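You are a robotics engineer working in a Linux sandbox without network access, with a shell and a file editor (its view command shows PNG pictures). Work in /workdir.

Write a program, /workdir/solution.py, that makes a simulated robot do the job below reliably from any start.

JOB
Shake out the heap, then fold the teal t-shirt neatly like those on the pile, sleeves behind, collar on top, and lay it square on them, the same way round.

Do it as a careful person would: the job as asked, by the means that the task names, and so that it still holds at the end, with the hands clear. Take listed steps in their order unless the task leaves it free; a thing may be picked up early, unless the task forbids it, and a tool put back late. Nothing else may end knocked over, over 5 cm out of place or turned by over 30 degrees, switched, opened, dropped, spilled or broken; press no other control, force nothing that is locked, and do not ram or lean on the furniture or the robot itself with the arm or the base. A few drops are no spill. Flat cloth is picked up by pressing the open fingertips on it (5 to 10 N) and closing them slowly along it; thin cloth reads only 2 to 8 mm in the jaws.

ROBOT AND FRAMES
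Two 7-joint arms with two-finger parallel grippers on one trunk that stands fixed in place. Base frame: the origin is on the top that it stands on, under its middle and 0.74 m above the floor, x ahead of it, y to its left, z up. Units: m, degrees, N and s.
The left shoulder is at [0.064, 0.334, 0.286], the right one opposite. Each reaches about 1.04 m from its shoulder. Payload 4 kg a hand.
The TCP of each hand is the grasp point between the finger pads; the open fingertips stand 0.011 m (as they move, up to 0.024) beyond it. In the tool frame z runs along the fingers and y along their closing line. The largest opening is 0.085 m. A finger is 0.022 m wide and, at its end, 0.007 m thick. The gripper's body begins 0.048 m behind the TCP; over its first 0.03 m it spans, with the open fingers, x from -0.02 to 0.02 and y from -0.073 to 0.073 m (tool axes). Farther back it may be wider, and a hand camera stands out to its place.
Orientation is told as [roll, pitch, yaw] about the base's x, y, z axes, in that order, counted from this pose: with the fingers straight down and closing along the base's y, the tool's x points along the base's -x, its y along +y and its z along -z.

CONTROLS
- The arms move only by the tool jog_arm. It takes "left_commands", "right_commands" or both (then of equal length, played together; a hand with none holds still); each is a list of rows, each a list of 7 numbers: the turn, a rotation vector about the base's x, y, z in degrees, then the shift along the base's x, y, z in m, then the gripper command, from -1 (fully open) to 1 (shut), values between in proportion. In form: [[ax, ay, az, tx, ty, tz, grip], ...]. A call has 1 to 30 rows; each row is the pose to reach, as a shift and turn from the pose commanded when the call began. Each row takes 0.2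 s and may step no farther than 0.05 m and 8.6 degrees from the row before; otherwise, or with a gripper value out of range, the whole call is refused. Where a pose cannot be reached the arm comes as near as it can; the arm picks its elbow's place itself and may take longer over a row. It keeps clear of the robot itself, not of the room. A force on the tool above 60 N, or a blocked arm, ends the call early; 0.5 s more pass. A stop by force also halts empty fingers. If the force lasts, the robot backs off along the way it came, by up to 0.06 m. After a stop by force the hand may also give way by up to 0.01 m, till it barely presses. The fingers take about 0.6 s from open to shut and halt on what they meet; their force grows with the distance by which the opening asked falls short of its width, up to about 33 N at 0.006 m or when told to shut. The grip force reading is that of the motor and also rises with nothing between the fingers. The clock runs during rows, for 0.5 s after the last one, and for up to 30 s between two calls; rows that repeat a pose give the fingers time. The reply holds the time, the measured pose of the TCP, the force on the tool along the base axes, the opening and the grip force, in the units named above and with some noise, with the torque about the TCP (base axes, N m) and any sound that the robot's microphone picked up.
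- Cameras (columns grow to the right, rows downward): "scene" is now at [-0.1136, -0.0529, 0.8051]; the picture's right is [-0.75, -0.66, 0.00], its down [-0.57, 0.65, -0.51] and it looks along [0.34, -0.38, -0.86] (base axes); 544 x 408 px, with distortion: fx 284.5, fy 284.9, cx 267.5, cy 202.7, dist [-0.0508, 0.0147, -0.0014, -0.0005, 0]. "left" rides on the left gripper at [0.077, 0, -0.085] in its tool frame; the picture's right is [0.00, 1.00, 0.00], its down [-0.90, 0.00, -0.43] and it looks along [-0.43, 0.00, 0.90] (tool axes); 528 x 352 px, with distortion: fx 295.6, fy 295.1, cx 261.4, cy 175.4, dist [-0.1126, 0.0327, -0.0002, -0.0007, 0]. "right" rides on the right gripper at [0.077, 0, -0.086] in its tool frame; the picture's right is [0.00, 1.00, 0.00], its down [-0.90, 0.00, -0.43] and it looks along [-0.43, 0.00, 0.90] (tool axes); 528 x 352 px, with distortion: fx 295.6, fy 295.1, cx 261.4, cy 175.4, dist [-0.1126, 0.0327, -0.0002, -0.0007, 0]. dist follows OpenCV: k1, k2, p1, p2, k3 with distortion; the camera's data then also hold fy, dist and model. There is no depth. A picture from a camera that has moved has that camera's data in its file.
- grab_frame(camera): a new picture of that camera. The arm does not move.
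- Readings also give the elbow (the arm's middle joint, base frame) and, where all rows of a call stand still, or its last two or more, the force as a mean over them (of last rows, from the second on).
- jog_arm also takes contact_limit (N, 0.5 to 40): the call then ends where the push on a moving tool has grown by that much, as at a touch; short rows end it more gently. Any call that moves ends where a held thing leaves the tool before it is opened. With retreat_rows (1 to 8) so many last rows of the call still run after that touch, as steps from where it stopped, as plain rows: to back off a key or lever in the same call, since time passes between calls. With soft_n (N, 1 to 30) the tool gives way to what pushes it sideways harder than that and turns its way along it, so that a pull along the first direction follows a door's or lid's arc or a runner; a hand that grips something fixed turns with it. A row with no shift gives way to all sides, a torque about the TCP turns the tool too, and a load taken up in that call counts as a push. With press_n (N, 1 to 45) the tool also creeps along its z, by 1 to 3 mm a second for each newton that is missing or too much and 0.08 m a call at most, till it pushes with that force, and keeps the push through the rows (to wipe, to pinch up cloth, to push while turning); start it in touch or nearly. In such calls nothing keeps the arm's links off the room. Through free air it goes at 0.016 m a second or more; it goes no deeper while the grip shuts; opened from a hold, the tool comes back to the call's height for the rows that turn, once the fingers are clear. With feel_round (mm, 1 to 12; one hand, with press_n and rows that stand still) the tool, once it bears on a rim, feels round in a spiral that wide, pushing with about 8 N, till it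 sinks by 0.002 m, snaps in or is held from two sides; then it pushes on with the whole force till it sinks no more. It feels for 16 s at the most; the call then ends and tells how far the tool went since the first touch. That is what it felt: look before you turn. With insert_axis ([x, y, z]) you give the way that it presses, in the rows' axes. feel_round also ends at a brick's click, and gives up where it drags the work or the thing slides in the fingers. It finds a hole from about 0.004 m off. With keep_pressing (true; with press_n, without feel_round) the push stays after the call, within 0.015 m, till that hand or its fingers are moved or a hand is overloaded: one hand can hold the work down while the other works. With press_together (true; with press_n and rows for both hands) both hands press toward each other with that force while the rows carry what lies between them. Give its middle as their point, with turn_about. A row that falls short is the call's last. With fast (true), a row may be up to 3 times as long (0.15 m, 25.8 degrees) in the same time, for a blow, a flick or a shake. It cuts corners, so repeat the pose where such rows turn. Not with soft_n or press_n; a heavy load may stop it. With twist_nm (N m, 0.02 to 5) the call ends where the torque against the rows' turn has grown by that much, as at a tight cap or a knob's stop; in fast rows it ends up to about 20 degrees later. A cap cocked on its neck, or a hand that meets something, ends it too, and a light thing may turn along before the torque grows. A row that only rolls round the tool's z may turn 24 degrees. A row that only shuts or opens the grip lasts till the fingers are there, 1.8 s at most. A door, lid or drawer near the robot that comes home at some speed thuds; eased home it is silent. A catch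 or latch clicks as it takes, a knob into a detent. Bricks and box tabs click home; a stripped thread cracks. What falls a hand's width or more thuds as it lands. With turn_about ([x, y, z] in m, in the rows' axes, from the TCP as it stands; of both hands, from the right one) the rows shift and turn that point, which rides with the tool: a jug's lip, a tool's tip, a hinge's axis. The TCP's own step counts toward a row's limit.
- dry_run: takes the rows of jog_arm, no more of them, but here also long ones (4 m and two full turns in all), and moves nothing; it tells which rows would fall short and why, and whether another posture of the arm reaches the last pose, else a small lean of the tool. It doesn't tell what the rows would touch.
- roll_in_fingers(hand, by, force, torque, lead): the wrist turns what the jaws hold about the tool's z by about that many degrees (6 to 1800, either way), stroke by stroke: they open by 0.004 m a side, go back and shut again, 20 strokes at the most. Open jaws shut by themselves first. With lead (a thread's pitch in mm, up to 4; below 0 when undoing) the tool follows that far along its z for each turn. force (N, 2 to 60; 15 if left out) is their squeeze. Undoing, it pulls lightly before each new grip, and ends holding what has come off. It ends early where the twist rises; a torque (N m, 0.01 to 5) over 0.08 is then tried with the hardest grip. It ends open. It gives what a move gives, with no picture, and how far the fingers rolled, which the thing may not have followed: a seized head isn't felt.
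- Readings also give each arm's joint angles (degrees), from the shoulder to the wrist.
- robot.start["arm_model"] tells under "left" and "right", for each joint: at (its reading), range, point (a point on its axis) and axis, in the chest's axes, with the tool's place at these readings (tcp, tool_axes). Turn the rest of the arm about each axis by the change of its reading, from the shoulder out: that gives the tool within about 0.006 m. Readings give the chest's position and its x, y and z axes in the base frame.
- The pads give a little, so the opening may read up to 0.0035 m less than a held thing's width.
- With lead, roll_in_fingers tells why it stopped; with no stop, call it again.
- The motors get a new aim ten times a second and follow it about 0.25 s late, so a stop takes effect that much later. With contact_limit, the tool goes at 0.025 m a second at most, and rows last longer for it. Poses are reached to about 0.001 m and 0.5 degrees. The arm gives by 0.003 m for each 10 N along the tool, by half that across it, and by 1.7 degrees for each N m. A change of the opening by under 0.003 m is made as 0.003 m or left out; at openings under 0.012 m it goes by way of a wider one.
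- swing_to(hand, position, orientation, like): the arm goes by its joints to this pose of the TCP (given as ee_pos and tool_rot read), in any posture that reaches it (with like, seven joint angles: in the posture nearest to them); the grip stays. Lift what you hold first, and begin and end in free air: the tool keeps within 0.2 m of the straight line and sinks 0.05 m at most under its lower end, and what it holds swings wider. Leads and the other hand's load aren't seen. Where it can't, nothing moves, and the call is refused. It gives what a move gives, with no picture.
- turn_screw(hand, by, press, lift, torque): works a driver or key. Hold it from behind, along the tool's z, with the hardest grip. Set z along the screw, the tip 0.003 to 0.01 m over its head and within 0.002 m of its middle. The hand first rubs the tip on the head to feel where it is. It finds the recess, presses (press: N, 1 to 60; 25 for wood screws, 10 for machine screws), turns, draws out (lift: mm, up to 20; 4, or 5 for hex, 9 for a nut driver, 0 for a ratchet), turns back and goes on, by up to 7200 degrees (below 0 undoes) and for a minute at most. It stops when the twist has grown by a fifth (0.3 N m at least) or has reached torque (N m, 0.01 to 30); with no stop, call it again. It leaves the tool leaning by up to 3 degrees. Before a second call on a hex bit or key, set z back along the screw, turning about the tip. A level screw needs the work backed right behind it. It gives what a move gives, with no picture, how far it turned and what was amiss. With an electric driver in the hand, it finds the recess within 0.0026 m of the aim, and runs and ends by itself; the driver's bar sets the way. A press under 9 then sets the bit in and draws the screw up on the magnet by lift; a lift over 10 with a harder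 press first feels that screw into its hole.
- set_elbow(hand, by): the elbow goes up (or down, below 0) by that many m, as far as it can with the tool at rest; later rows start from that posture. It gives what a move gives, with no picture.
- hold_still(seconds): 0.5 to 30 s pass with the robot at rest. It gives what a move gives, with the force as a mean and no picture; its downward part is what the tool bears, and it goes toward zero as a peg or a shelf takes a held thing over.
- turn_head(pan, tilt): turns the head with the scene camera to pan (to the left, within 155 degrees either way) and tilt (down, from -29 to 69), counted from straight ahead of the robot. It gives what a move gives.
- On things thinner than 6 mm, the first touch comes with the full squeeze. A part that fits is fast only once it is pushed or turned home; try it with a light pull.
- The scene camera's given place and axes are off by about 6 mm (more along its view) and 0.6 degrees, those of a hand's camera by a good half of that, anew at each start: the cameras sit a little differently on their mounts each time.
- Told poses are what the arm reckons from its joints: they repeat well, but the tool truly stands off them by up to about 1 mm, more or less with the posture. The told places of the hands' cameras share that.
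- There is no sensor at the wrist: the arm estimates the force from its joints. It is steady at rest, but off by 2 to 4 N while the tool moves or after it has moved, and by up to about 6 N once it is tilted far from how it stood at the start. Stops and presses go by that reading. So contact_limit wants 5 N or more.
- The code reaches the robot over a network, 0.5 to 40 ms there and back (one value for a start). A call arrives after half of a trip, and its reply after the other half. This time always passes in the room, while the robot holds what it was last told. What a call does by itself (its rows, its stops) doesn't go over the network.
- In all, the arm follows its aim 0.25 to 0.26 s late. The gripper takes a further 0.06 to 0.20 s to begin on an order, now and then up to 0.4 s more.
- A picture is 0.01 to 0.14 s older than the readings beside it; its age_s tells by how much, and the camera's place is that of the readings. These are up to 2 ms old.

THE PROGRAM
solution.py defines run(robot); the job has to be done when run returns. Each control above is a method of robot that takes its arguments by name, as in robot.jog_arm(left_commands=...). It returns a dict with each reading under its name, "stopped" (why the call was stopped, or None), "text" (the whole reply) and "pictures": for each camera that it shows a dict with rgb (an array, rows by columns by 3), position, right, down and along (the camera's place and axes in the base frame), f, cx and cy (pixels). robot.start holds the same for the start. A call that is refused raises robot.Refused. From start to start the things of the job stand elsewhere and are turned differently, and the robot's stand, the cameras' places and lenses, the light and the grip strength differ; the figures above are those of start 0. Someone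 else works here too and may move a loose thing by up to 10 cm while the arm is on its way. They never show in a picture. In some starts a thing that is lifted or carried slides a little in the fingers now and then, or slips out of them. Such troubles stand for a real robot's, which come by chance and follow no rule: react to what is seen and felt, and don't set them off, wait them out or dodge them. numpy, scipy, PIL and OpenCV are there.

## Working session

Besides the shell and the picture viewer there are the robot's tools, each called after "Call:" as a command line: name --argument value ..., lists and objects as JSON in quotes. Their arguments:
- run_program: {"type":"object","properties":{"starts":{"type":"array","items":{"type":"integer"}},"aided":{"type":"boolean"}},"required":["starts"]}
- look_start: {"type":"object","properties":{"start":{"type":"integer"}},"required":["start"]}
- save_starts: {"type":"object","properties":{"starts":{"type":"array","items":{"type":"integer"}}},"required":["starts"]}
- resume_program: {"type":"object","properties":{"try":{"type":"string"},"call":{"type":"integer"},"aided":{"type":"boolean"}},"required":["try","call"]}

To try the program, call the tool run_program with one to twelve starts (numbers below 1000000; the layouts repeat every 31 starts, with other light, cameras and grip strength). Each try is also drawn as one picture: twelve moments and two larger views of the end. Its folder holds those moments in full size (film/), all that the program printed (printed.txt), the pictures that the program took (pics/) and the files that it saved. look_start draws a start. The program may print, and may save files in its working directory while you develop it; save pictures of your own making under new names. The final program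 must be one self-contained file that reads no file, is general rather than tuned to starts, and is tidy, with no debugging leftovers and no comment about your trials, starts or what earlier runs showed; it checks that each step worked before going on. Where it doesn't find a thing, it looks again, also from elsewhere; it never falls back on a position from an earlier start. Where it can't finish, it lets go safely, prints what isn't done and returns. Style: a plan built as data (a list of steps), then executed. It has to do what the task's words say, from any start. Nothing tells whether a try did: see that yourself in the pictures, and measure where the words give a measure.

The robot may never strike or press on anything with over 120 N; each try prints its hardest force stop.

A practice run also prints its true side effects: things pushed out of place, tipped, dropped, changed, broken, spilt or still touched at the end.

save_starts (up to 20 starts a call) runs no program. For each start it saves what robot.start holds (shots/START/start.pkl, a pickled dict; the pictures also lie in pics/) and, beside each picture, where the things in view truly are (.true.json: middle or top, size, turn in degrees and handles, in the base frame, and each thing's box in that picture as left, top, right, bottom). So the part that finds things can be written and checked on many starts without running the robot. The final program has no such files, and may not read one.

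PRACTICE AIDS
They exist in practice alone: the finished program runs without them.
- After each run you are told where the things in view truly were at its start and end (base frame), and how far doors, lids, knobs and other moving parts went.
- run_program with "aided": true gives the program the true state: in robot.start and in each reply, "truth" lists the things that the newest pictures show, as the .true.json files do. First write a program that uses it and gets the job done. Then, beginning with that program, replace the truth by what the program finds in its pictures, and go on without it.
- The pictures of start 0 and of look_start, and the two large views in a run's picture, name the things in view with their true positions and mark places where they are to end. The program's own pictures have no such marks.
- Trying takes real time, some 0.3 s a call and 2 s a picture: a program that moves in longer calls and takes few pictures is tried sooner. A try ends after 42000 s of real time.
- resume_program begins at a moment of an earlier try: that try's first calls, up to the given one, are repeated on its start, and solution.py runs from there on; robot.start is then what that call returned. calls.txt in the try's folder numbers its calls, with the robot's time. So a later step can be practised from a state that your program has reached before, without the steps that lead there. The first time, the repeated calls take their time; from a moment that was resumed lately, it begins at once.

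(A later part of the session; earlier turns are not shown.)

```bash
cd /workdir; ls; wc -l src/*
```

```text
dev
pics
runs
shots
solution.py
src
start0
   84 src/a_head.py
  197 src/b_arm.py
   12 src/build.sh
  235 src/c_robot.py
  234 src/d_vision.py
  379 src/e_routes.py
  314 src/f_steps.py
   46 src/g_plan.py
   14 src/t_lib.py
  117 src/t_mock.py
   32 src/t_plan.py
    0 src/v0.py
   38 src/v1.py
    9 src/v2.py
   16 src/v3.py
    8 src/v4.py
   13 src/v5.py
   17 src/v6.py
   86 src/z_dev.py
 1851 total
```

```bash
cd /workdir; cat src/a_head.py src/b_arm.py src/c_robot.py
```

```text
"""Shake out a t-shirt, fold it like those on the pile and lay it on them.

Lengths are in metres and angles in degrees, in the robot's base frame.
"""
import itertools
from dataclasses import dataclass, field, replace
from functools import cached_property

import cv2
import numpy as np
from scipy import ndimage
from scipy.spatial.transform import Rotation

HANDS = ('left', 'right')
UP = np.array([0.0, 0.0, 1.0])


class Trouble(Exception):
    """A step didn't work; `then` names the step to go on with."""

    def __init__(self, why, then=None):
        super().__init__(why)
        self.then = then


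class Missed(Trouble):
    """A pinch caught nothing; the cloth still lies much as it did."""


# ---------------------------------------------------------------- geometry

def norm(v):
    return np.linalg.norm(v, axis=-1)


def unit(v):
    return v / np.maximum(norm(v), 1e-9)[..., None]


def heading(angle):
    return np.stack([np.cos(np.radians(angle)), np.sin(np.radians(angle))], -1)


def bearing(v):
    return np.degrees(np.arctan2(v[..., 1], v[..., 0]))


def wrap(angle):
    return (angle + 180) % 360 - 180


def lifted(xy, z):
    """Points of the table plane, given a height."""
    xy = np.asarray(xy, float)
    return np.concatenate([xy, np.broadcast_to(z, xy.shape[:-1])[..., None]], -1)


@dataclass
class Frame:
    """Axes on the table: s runs along the angle, t to the left of it."""
    origin: np.ndarray
    angle: float

    def at(self, s, t=0.0):
        s, t = np.asarray(s)[..., None], np.asarray(t)[..., None]
        return self.origin + s * heading(self.angle) + t * heading(self.angle + 90)

    def of(self, xy):
        d = xy - self.origin
        return (d * heading(self.angle)).sum(-1), (d * heading(self.angle + 90)).sum(-1)


@dataclass
class Box(Frame):
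    """A rectangle about its origin, with the height of its top."""
    length: float
    width: float
    top: float = 0.0

    def outside(self, xy):
        """How far points lie outside the edges; below 0 inside."""
        s, t = self.of(xy)
        return np.maximum(np.abs(s) - self.length / 2, np.abs(t) - self.width / 2)


# ---------------------------------------------------------------- arm model
# A pose is [x, y, z, yaw, lean x, lean y]: the TCP, the side that the hand camera
# is on (the fingers close across it) and the angle by which the wrist leans over.

SHOULDER = {'left': np.array([0.06, 0.33, 0.286]), 'right': np.array([0.06, -0.33, 0.286])}
UPPER_ARM, FOREARM, HAND_LENGTH = 0.421, 0.314, 0.3095
HAND_CAMERA = np.array([0.077, 0.0, -0.085])
HAND_CAMERA_AXES = np.array([[0, 1, 0], [-0.9, 0, -0.43], [-0.43, 0, 0.9]]).T
HAND_BALLS = np.array([                     # x, y, z in the tool frame, and radius
    [0, 0.018, 0, 0.014], [0, -0.018, 0, 0.014], [0, 0.036, -0.058, 0.026],
    [0, -0.036, -0.058, 0.026], [0.083, 0, -0.097, 0.032], [0, 0, -0.11, 0.045],
    [0, 0, -0.175, 0.047], [0, 0, -0.24, 0.047], [0, 0, -0.31, 0.052]])
ALONG_FOREARM, ALONG_UPPER_ARM = np.arange(1, 5)[:, None] / 4, np.arange(1, 6)[:, None] / 5
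ARM_RADII = np.r_[HAND_BALLS[:, 3], np.full(9, 0.053)]
WARY_RADII = np.r_[HAND_BALLS[:, 3], np.full(9, 0.068)]     # the elbows may drift
POSTS = np.array([[0, 0, 0.057], [0.06, 0.33, 0.048], [0.06, -0.33, 0.048]])    # x, y, radius
BODY_BALLS = np.array(
    [[0, 0, z, 0.058] for z in (0.02, 0.07, 0.12)]
    + [[-0.27 * (z - 0.14), 0, z, 0.04] for z in np.arange(0.19, 0.85, 0.08)]
    + [[x, y, z, r] for x, y, r in POSTS[1:] for z in (0.03, 0.09, 0.15, 0.21)])

LEANS = {
    'fixed': np.zeros((1, 2)),
    'pinch': np.arange(-30, 31, 6)[:, None] * np.array([1.0, 0.0]),     # both tips stay level
    'free': np.vstack([np.zeros((1, 2))] + [
        size * heading(np.arange(count) * 360 / count)
        for size, count in ((11, 8), (22, 8), (35, 12), (50, 12))])}
TOO_HARD = 20.0


@dataclass
class Key:
    """A waypoint of one hand; `freedom` and `slack` tell how its lean and yaw may vary."""
    point: np.ndarray
    yaw: float
    gap: float = 0.0
    lean: np.ndarray = field(default_factory=lambda: np.zeros(2))
    freedom: str = 'free'
    slack: float = 0.0
    step: float = 0.045
    slide: np.ndarray = field(default_factory=lambda: np.zeros(2))     # while the fingers shut


def tool_axes(pose):
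    """The tool's axes, as the columns of a matrix."""
    c, s = np.moveaxis(heading(pose[..., 3]), -1, 0)
    o = np.zeros_like(c)
    upright = np.stack([c, s, o, s, -c, o, o, o, o - 1], -1).reshape(c.shape + (3, 3))
    tilt = np.radians(np.stack([-pose[..., 5], pose[..., 4], o], -1)).reshape(-1, 3)
    return Rotation.from_rotvec(tilt).as_matrix().reshape(upright.shape) @ upright


def ramp(value, easy, limit):
    """A cost that starts at `easy`, is 1 at `limit` and rises steeply beyond it."""
    v = np.maximum((value - easy) / (limit - easy), 0)
    return np.minimum(v, 1) ** 2 + 3 * TOO_HARD * np.maximum(v - 1, 0)


def gap_between(balls, radii, others, other_radii):
    """The least distance between two sets of balls."""
    square = ((balls ** 2).sum(-1)[..., None] + (others ** 2).sum(-1)[..., None, :]
              - 2 * balls @ np.swapaxes(others, -1, -2))
    return (np.sqrt(np.maximum(square, 0)) - radii[:, None] - other_radii).min((-1, -2))


class Arm:
    """One arm, elbow up, at an array of poses."""

    def __init__(self, hand, pose):
        axes, shoulder = tool_axes(pose), SHOULDER[hand]
        wrist = pose[..., :3] - HAND_LENGTH * axes[..., 2]
        self.span = norm(wrist - shoulder)
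        self.radius = norm((wrist - shoulder)[..., :2])
        out = unit(wrist - shoulder)
        d = np.clip(self.span, 0.12, UPPER_ARM + FOREARM - 1e-3)[..., None]
        foot = (UPPER_ARM ** 2 - FOREARM ** 2 + d * d) / (2 * d)
        rise = np.sqrt(np.maximum(UPPER_ARM ** 2 - foot ** 2, 0))
        self.elbow = shoulder + foot * out + rise * unit(UP - out * out[..., 2:])
        along = (unit(wrist - self.elbow) * axes[..., 2]).sum(-1)
        self.bend = np.degrees(np.arccos(np.clip(along, -1, 1)))
        side = np.cross(UP, out)
        self.twist = np.degrees(np.arctan2((side * axes[..., 0]).sum(-1),
                                           -(side * axes[..., 1]).sum(-1)))
        self.shoulder, self.wrist, self.fingers = shoulder, wrist, axes[..., 2]
        wrist, elbow = wrist[..., None, :], self.elbow[..., None, :]
        self.balls = np.concatenate([
            pose[..., None, :3] + HAND_BALLS[:, :3] @ np.swapaxes(axes, -1, -2),
            wrist + ALONG_FOREARM * (elbow - wrist),
            elbow + ALONG_UPPER_ARM * (shoulder - elbow)], -2)

    def joints(self):
        """The joint angles, from the shoulder to the wrist, but for a lean to the side."""
        mirror, way = np.sign(self.shoulder[1]), bearing(self.wrist - self.shoulder)
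        links = np.array([self.elbow - self.shoulder, self.wrist - self.elbow, self.fingers])
        tilts = np.degrees(np.arctan2(links[:, :2] @ heading(way), links[:, 2]))
        shoulder, elbow, wrist = wrap(np.diff(tilts, prepend=0))
        return [-mirror * way, shoulder, 0, elbow, 0, wrist, -mirror * self.twist]

    def strain(self, pile=None):
        """The cost of nearing a joint's end, the robot's body, the table or the pile."""
        body = gap_between(self.balls[..., :-1, :], ARM_RADII[:-1],
                           BODY_BALLS[:, :3], BODY_BALLS[:, 3])
        own = norm(self.balls[..., :7, :] - self.shoulder) - ARM_RADII[:7] - 0.07
        low, radii = self.balls[..., 2:6, :], ARM_RADII[2:6]
        ground = low[..., 2] - radii
        if pile is not None:
            ground = np.minimum(ground, np.maximum(ground - pile.top,
                                                   pile.outside(low[..., :2]) - radii))
        return (ramp(self.span, 0.30, 0.262) + ramp(self.span, 0.66, 0.715)
                + ramp(self.bend, 100, 113)
                + ramp(np.abs(self.twist), 115, 152) + ramp(self.radius, 0.25, 0.15)
                + ramp(body, 0.04, 0.012) + ramp(own.min(-1), 0.08, 0.03)
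                + ramp(ground.min(-1), 0.025, 0.006))

    def crowding(self, balls):
        """The cost of nearing the other arm."""
        return ramp(gap_between(self.balls, WARY_RADII, balls, WARY_RADII), 0.055, 0.018)


class Choices:
    """The poses that one hand may take at each of its keys."""

    def __init__(self, hand, keys, turn, skew, pile):
        count = len(LEANS['free'])
        self.poses = np.zeros((len(keys), count, 6))
        extras = np.zeros((len(keys), count))
        for poses, extra, key in zip(self.poses, extras, keys):
            leans = np.resize(LEANS[key.freedom], (count, 2))
            yaw = key.yaw + skew * key.slack
            poses[:, :4] = *key.point, yaw + turn
            poses[:, 4:] = Frame(key.lean, yaw).at(*leans.T)
            extra[:] = ((norm(leans) / (20 if key.freedom == 'pinch' else 50)) ** 2
                        + (skew * key.slack / 50) ** 2)
        self.arm = Arm(hand, self.poses)
        self.cost = self.arm.strain(pile) + extras + ramp(norm(self.poses[..., 4:]), 55, 72)
        before, after = self.poses[:-1, :, None], self.poses[1:, None, :]
        room = 15 + 170 * norm(after[..., :3] - before[..., :3])
        wanted = np.diff([key.lean for key in keys], axis=0)[:, None, None]
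        jump = np.abs(self.arm.twist[1:, None, :] - self.arm.twist[:-1, :, None]) > 180
        sway = (norm(after[..., 4:] - before[..., 4:] - wanted) / room) ** 2
        self.change = sway + sway ** 2 / 2 + 5 * TOO_HARD * jump

    def best(self, other=None):
        """The cheapest chain of poses: its cost, the poses and the arm's balls."""
        cost = self.cost if other is None else self.cost + self.arm.crowding(other[:, None])
        total, back = cost[0], []
        for change, here in zip(self.change, cost[1:]):
            back.append((total[:, None] + change).argmin(0))
            total = (total[:, None] + change).min(0) + here
        chain = [total.argmin()]
        for step in reversed(back):
            chain.insert(0, step[chain[0]])
        index = np.arange(len(chain)), chain
        return total.min(), self.poses[index], self.arm.balls[index]


@dataclass
class Route:
    """Keys of one or both hands, played together, and the poses chosen for them."""
    keys: dict
    poses: dict
    cost: float


def solve(keys, pile=None, turns=(0, 180)):
    """Choose each hand's camera side and leans so that the arms stay at ease and apart."""
    options = []
    for hand in keys:
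        skews = (-1, -0.5, 0, 0.5, 1) if any(key.slack for key in keys[hand]) else (0,)
        choices = [Choices(hand, keys[hand], turn, skew, pile) for turn in turns for skew in skews]
        options.append([(choice, choice.best()) for choice in choices])
    best = Route(keys, {}, np.inf)
    for pick in sorted(itertools.product(*options), key=lambda p: sum(a[0] for _, a in p))[:16]:
        choices, alone = zip(*pick)
        least = sum(chain[0] for chain in alone)
        for first in range(len(pick)):      # the hand that gives way first
            if least + 3 * first >= best.cost:
                break
            chains = list(alone)
            if len(pick) == 2:
                for i in (first, 1 - first, first, 1 - first):
                    chains[i] = choices[i].best(chains[1 - i][2])
            cost = sum(chain[0] for chain in chains)
            if cost < best.cost:
                best = Route(keys, {hand: chain[1] for hand, chain in zip(keys, chains)}, cost)
    return best


def solve_either(tracks, pile=None):
    """Solve one or two tracks of keys, giving each to the hand that suits it best."""
    route = min((solve(dict(zip(hands, tracks)), pile)
                 for hands in itertools.permutations(HANDS, len(tracks))), key=lambda r: r.cost)
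    if route.cost > 0.8 * TOO_HARD:         # then the fingers may close somewhat askew
        route = solve({hand: [replace(key, slack=30) for key in track]
                       for hand, track in route.keys.items()}, pile)
    return route

# ---------------------------------------------------------------- moving the robot

FULL_GAP = 0.085
HOVER = 0.17                # the least height at which an arm swings
PRESS, FIRM_GRIP, EMPTY_GAP = 7.0, 12.0, 0.0008


def grip_command(gap):
    return float(np.clip(1 - 2 * gap / FULL_GAP, -1, 1))


def other_hand(hand):
    return HANDS[1 - HANDS.index(hand)]


def stride(a, b, step, turn):
    """How many rows it takes from one pose to the next."""
    return max(norm(b[:3] - a[:3]) / step, norm(b[3:6] - a[3:6]) / turn)


def shaded(eye, points, balls, radii):
    """Which points some balls hide from an eye."""
    rays, offsets = unit(points - eye[..., None, :]), balls - eye[..., None, :]
    along = rays @ np.swapaxes(offsets, -1, -2)
    miss = (offsets ** 2).sum(-1)[..., None, :] - along ** 2
    return ((along > 0.15) & (miss < radii ** 2)).any(-1)


def view_poses(hand, points):
    """Poses from which a hand's camera looks down on some points, and their costs."""
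    middle = (points.min(0) + points.max(0)) / 2
    home = unit(SHOULDER[hand][:2] - middle)
    yaw, height, shift = (v.ravel() for v in np.meshgrid(
        np.arange(0, 360, 20), (0.38, 0.44, 0.5, 0.56), (-0.07, 0, 0.07, 0.15, 0.25)))
    eye = lifted(middle + shift[:, None] * home, height)
    lean = np.degrees(np.arctan2(shift, height))[:, None] * home - 18 * heading(yaw)
    poses = np.c_[eye, yaw, lean]
    axes = tool_axes(poses)
    poses[:, :3] -= axes @ HAND_CAMERA
    local = (lifted(points, 0.0) - eye[:, None]) @ axes @ HAND_CAMERA_AXES
    x, y = np.moveaxis(local[..., :2] / np.maximum(local[..., 2:], 1e-3), -1, 0)
    arm = Arm(hand, poses)
    hidden = ((np.abs(x) > 0.86) | (np.abs(y) > 0.56) | behind_fingers(x, y)
              | shaded(eye, lifted(points, 0.0), arm.balls, ARM_RADII))
    return poses, arm.strain() + 25 * hidden.mean(-1) + 7 * height + (shift / 0.09) ** 2


class Rig:
    """The robot, moved by poses and routes."""

    def __init__(self, robot):
        self.robot, self.state, self.pile = robot, dict(robot.start), None
        self.gap = {hand: self.state[hand + '_width'] for hand in HANDS}

    def call(self, name, **arguments):
        try:
            reply = getattr(self.robot, name)(**arguments)
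        except self.robot.Refused as refusal:
            raise Trouble(f'the robot refused a move ({refusal})') from refusal
        self.state.update(reply)
        return reply

    def axes(self, hand):
        turn = Rotation.from_euler('xyz', self.state[hand + '_tool_rot'], degrees=True)
        return turn.as_matrix() * [-1, 1, -1]

    def pose(self, hand):
        axes = self.axes(hand)
        lean = np.degrees(np.arccos(np.clip(-axes[2, 2], -1, 1))) * unit(-axes[:2, 2])
        pose = np.r_[self.state[hand + '_ee_pos'], 0, lean]
        x, y, _ = axes[:, 0] @ tool_axes(pose)
        pose[3] = -np.degrees(np.arctan2(y, x))
        return pose

    def holds(self, hand):
        return self.gap[hand] == 0 and self.state[hand + '_width'] > EMPTY_GAP

    def play(self, rows, **options):
        """Play rows of pose and gap for one or both hands; tells why it stopped, if it did."""
        count = len(next(iter(rows.values())))
        for part in np.array_split(np.arange(count), -(-count // 29)):
            commands = {}
            for hand, track in rows.items():
                turn = Rotation.from_matrix(tool_axes(track[part]) @ self.axes(hand).T)
                moves = np.c_[turn.as_rotvec(degrees=True), track[part, :3] - self.state[hand + '_ee_pos'],
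                              [grip_command(gap) for gap in track[part, 6]]]
                halfway = np.r_[moves[0, :6] / 2, moves[0, 6]]
                commands[hand + '_commands'] = [halfway.tolist()] + moves.tolist()
                self.gap[hand] = track[part[-1], 6]
            stopped = self.call('jog_arm', **commands, **options)['stopped']
            if stopped:
                return stopped
        return None

    def arrive(self, rows, **options):
        stopped = self.play(rows, **options)
        if stopped:
            raise Trouble(f'a move was stopped ({stopped})')
        for hand, track in rows.items():
            if norm(track[-1, :3] - self.state[hand + '_ee_pos']) > 0.02:
                raise Trouble(f'the {hand} hand fell short')

    def rows(self, route, first=0, last=None):
        """Rows from where the hands are through some keys of a route."""
        rows = {hand: [] for hand in route.keys}
        now = {hand: self.pose(hand) for hand in route.keys}
        for hand, pose in now.items():
            yaw = route.poses[hand][first, 3]
            pose[3] = yaw + wrap(pose[3] - yaw)
        for i in range(len(next(iter(route.keys.values()))))[first:last]:
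            count = 1 + int(max(stride(now[hand], route.poses[hand][i], keys[i].step,
                                       155 * keys[i].step) for hand, keys in route.keys.items()))
            for hand, keys in route.keys.items():
                way = np.linspace(now[hand], route.poses[hand][i], count + 1)[1:]
                rows[hand] += [np.r_[pose, keys[i].gap] for pose in way]
                now[hand] = way[-1]
        return {hand: np.array(track) for hand, track in rows.items()}

    def follow(self, route, first=0, last=None, **options):
        self.arrive(self.rows(route, first, last), **options)

    def rests(self, hand):
        """Poses at which an idle hand may wait, the present one first."""
        centre = SHOULDER[hand][:2]
        return np.array([self.pose(hand)] + [[*(centre + 0.38 * heading(way)), 0.27, way, 0, 0]
                                             for way in np.sign(centre[1]) * np.array([0, 30, 60, 90])])

    def rest_beside(self, hand, balls, extra=0.0):
        """The nearest rest that keeps a hand clear of the other arm's balls along a route."""
        rests = self.rests(hand)
        room = gap_between(Arm(hand, rests[:, None]).balls, ARM_RADII, balls, ARM_RADII).min(-1)
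        cost = ramp(room, 0.14, 0.06) + ramp(rests[:, 2], 0.12, 0.09) + extra
        return rests[np.argmin(cost + 0.1 * np.arange(len(rests)))]

    def elbow_drift(self, hand):
        return norm(Arm(hand, self.pose(hand)).elbow - self.state[hand + '_elbow'])

    def raise_elbows(self):
        """Undo the sideways drift that the elbows pick up as the wrists turn."""
        for hand in HANDS:
            if self.elbow_drift(hand) > 0.14:
                self.call('set_elbow', hand=hand, by=0.2)

    def swing(self, hand, pose):
        """Take an empty hand to a pose by its joints, elbow up; tells whether the way was free."""
        if np.allclose(pose[:3], self.pose(hand)[:3], atol=0.003) and self.elbow_drift(hand) < 0.1:
            if np.allclose(tool_axes(pose), self.axes(hand), atol=0.02):
                return True
        turn = Rotation.from_matrix(tool_axes(pose) * [-1, 1, -1])
        try:
            self.call('swing_to', hand=hand, position=pose[:3].tolist(),
                      orientation=turn.as_euler('xyz', degrees=True).tolist(),
                      like=np.array(Arm(hand, pose).joints()).tolist())
        except Trouble:
            return False
        return norm(pose[:3] - self.state[hand + '_ee_pos']) < 0.02

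    def travel(self, goals):
        """Take the empty hands to their goals in turn, by way of their rests if they would meet."""
        def crowded(hand):
            idle = other_hand(hand)
            return Arm(hand, goals[hand]).crowding(Arm(idle, self.pose(idle)).balls)
        for aside in ((), HANDS[:1], HANDS[1:], HANDS):
            for hand in aside:
                self.swing(hand, self.rests(hand)[2])
            first, second = sorted(HANDS, key=crowded)
            if self.swing(first, goals[first]):
                if self.swing(second, goals[second]):
                    return True
            elif self.swing(second, goals[second]) and self.swing(first, goals[first]):
                return True
        return False

    def approach(self, route):
        """Go to a route's first keys; a hand with no part in it waits out of the way."""
        if route.cost > 4 * TOO_HARD:
            raise Trouble('the cloth lies where the hands cannot get at it')
        goals = {hand: poses[0] for hand, poses in route.poses.items()}
        for hand in set(HANDS) - set(goals):
            busy = other_hand(hand)
            goals[hand] = self.rest_beside(hand, Arm(busy, route.poses[busy]).balls)
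        if not self.travel(goals):
            raise Trouble("the arms are in each other's way")

    def work_fingers(self, hands, gaps, rise=0.0, **options):
        rows = [[0, 0, 0, 0, 0, rise, grip_command(gap)] for gap in gaps]
        self.call('jog_arm', **{hand + '_commands': rows for hand in hands}, **options)
        self.gap.update({hand: gaps[-1] for hand in hands})

    def pinch(self, route, firm=True):
        """Come down from a route's first keys, press the fingertips on the cloth and close."""
        rows, commands = self.rows(route, 1, 2), {}
        for hand, track in rows.items():
            track[:, :2] -= np.linspace(0, 1, len(track) + 2)[2:, None] ** 0.5 * route.keys[hand][1].slide
        self.arrive(rows)
        for hand, keys in route.keys.items():
            shut = [[0, 0, 0, *keys[1].slide.tolist(), 0, 1]] * (2 if keys[1].slide.any() else 1)
            commands[hand + '_commands'] = [[0] * 6 + [grip_command(keys[1].gap)]] * 3 + shut
            self.gap[hand] = 0.0
        self.call('jog_arm', **commands, press_n=PRESS)
        weak = [hand for hand in route.keys if firm and self.state[hand + '_gripper_force'] < FIRM_GRIP]
        if weak:
            self.work_fingers(weak, [0.0, 0.011, 0.0], rise=0.004)
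        for hand in route.keys:
            if not self.holds(hand):
                raise Missed(f'the {hand} hand caught no cloth')

    def picture(self, camera):
        """A picture at rest; a hand's fingers are first opened to its sides."""
        if camera in HANDS:
            self.work_fingers([camera], [FULL_GAP])
        data = self.call('grab_frame', camera=camera)['pictures'][camera]
        balls = np.vstack([Arm(hand, self.pose(hand)).balls for hand in HANDS] + [BODY_BALLS[:, :3]])
        return Picture(data, balls, np.r_[ARM_RADII, ARM_RADII, BODY_BALLS[:, 3]], camera in HANDS)

    def stand_over(self, points, shun=None):
        """Bring the hand camera with the best view of some points above them; tells whose."""
        options = []
        for hand in HANDS:
            poses, cost = view_poses(hand, points)
            now = self.pose(hand)
            cost = cost + norm(poses[:, :3] - now[:3]) + 6 * (hand == shun)
            cost += np.abs(Arm(hand, poses).twist - Arm(hand, now).twist) / 300
            best = poses[cost.argmin()]
            unlike = np.where(np.abs(wrap(poses[:, 3] - best[3])) > 50, cost, np.inf)
            options += [(cost.min(), hand, best), (unlike.min() + 2, hand, poses[unlike.argmin()])]
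        for _, hand, pose in sorted(options, key=lambda option: option[0]):
            idle, eye = other_hand(hand), pose[:3] + tool_axes(pose) @ HAND_CAMERA
            hidden = shaded(eye, lifted(points, 0.0), Arm(idle, self.rests(idle)).balls, ARM_RADII + 0.03)
            rest = self.rest_beside(idle, Arm(hand, pose[None]).balls, 30 * hidden.mean(-1))
            if self.travel({hand: pose, idle: rest}):
                return hand
        raise Trouble("neither hand gets over the cloth to look at it")
```

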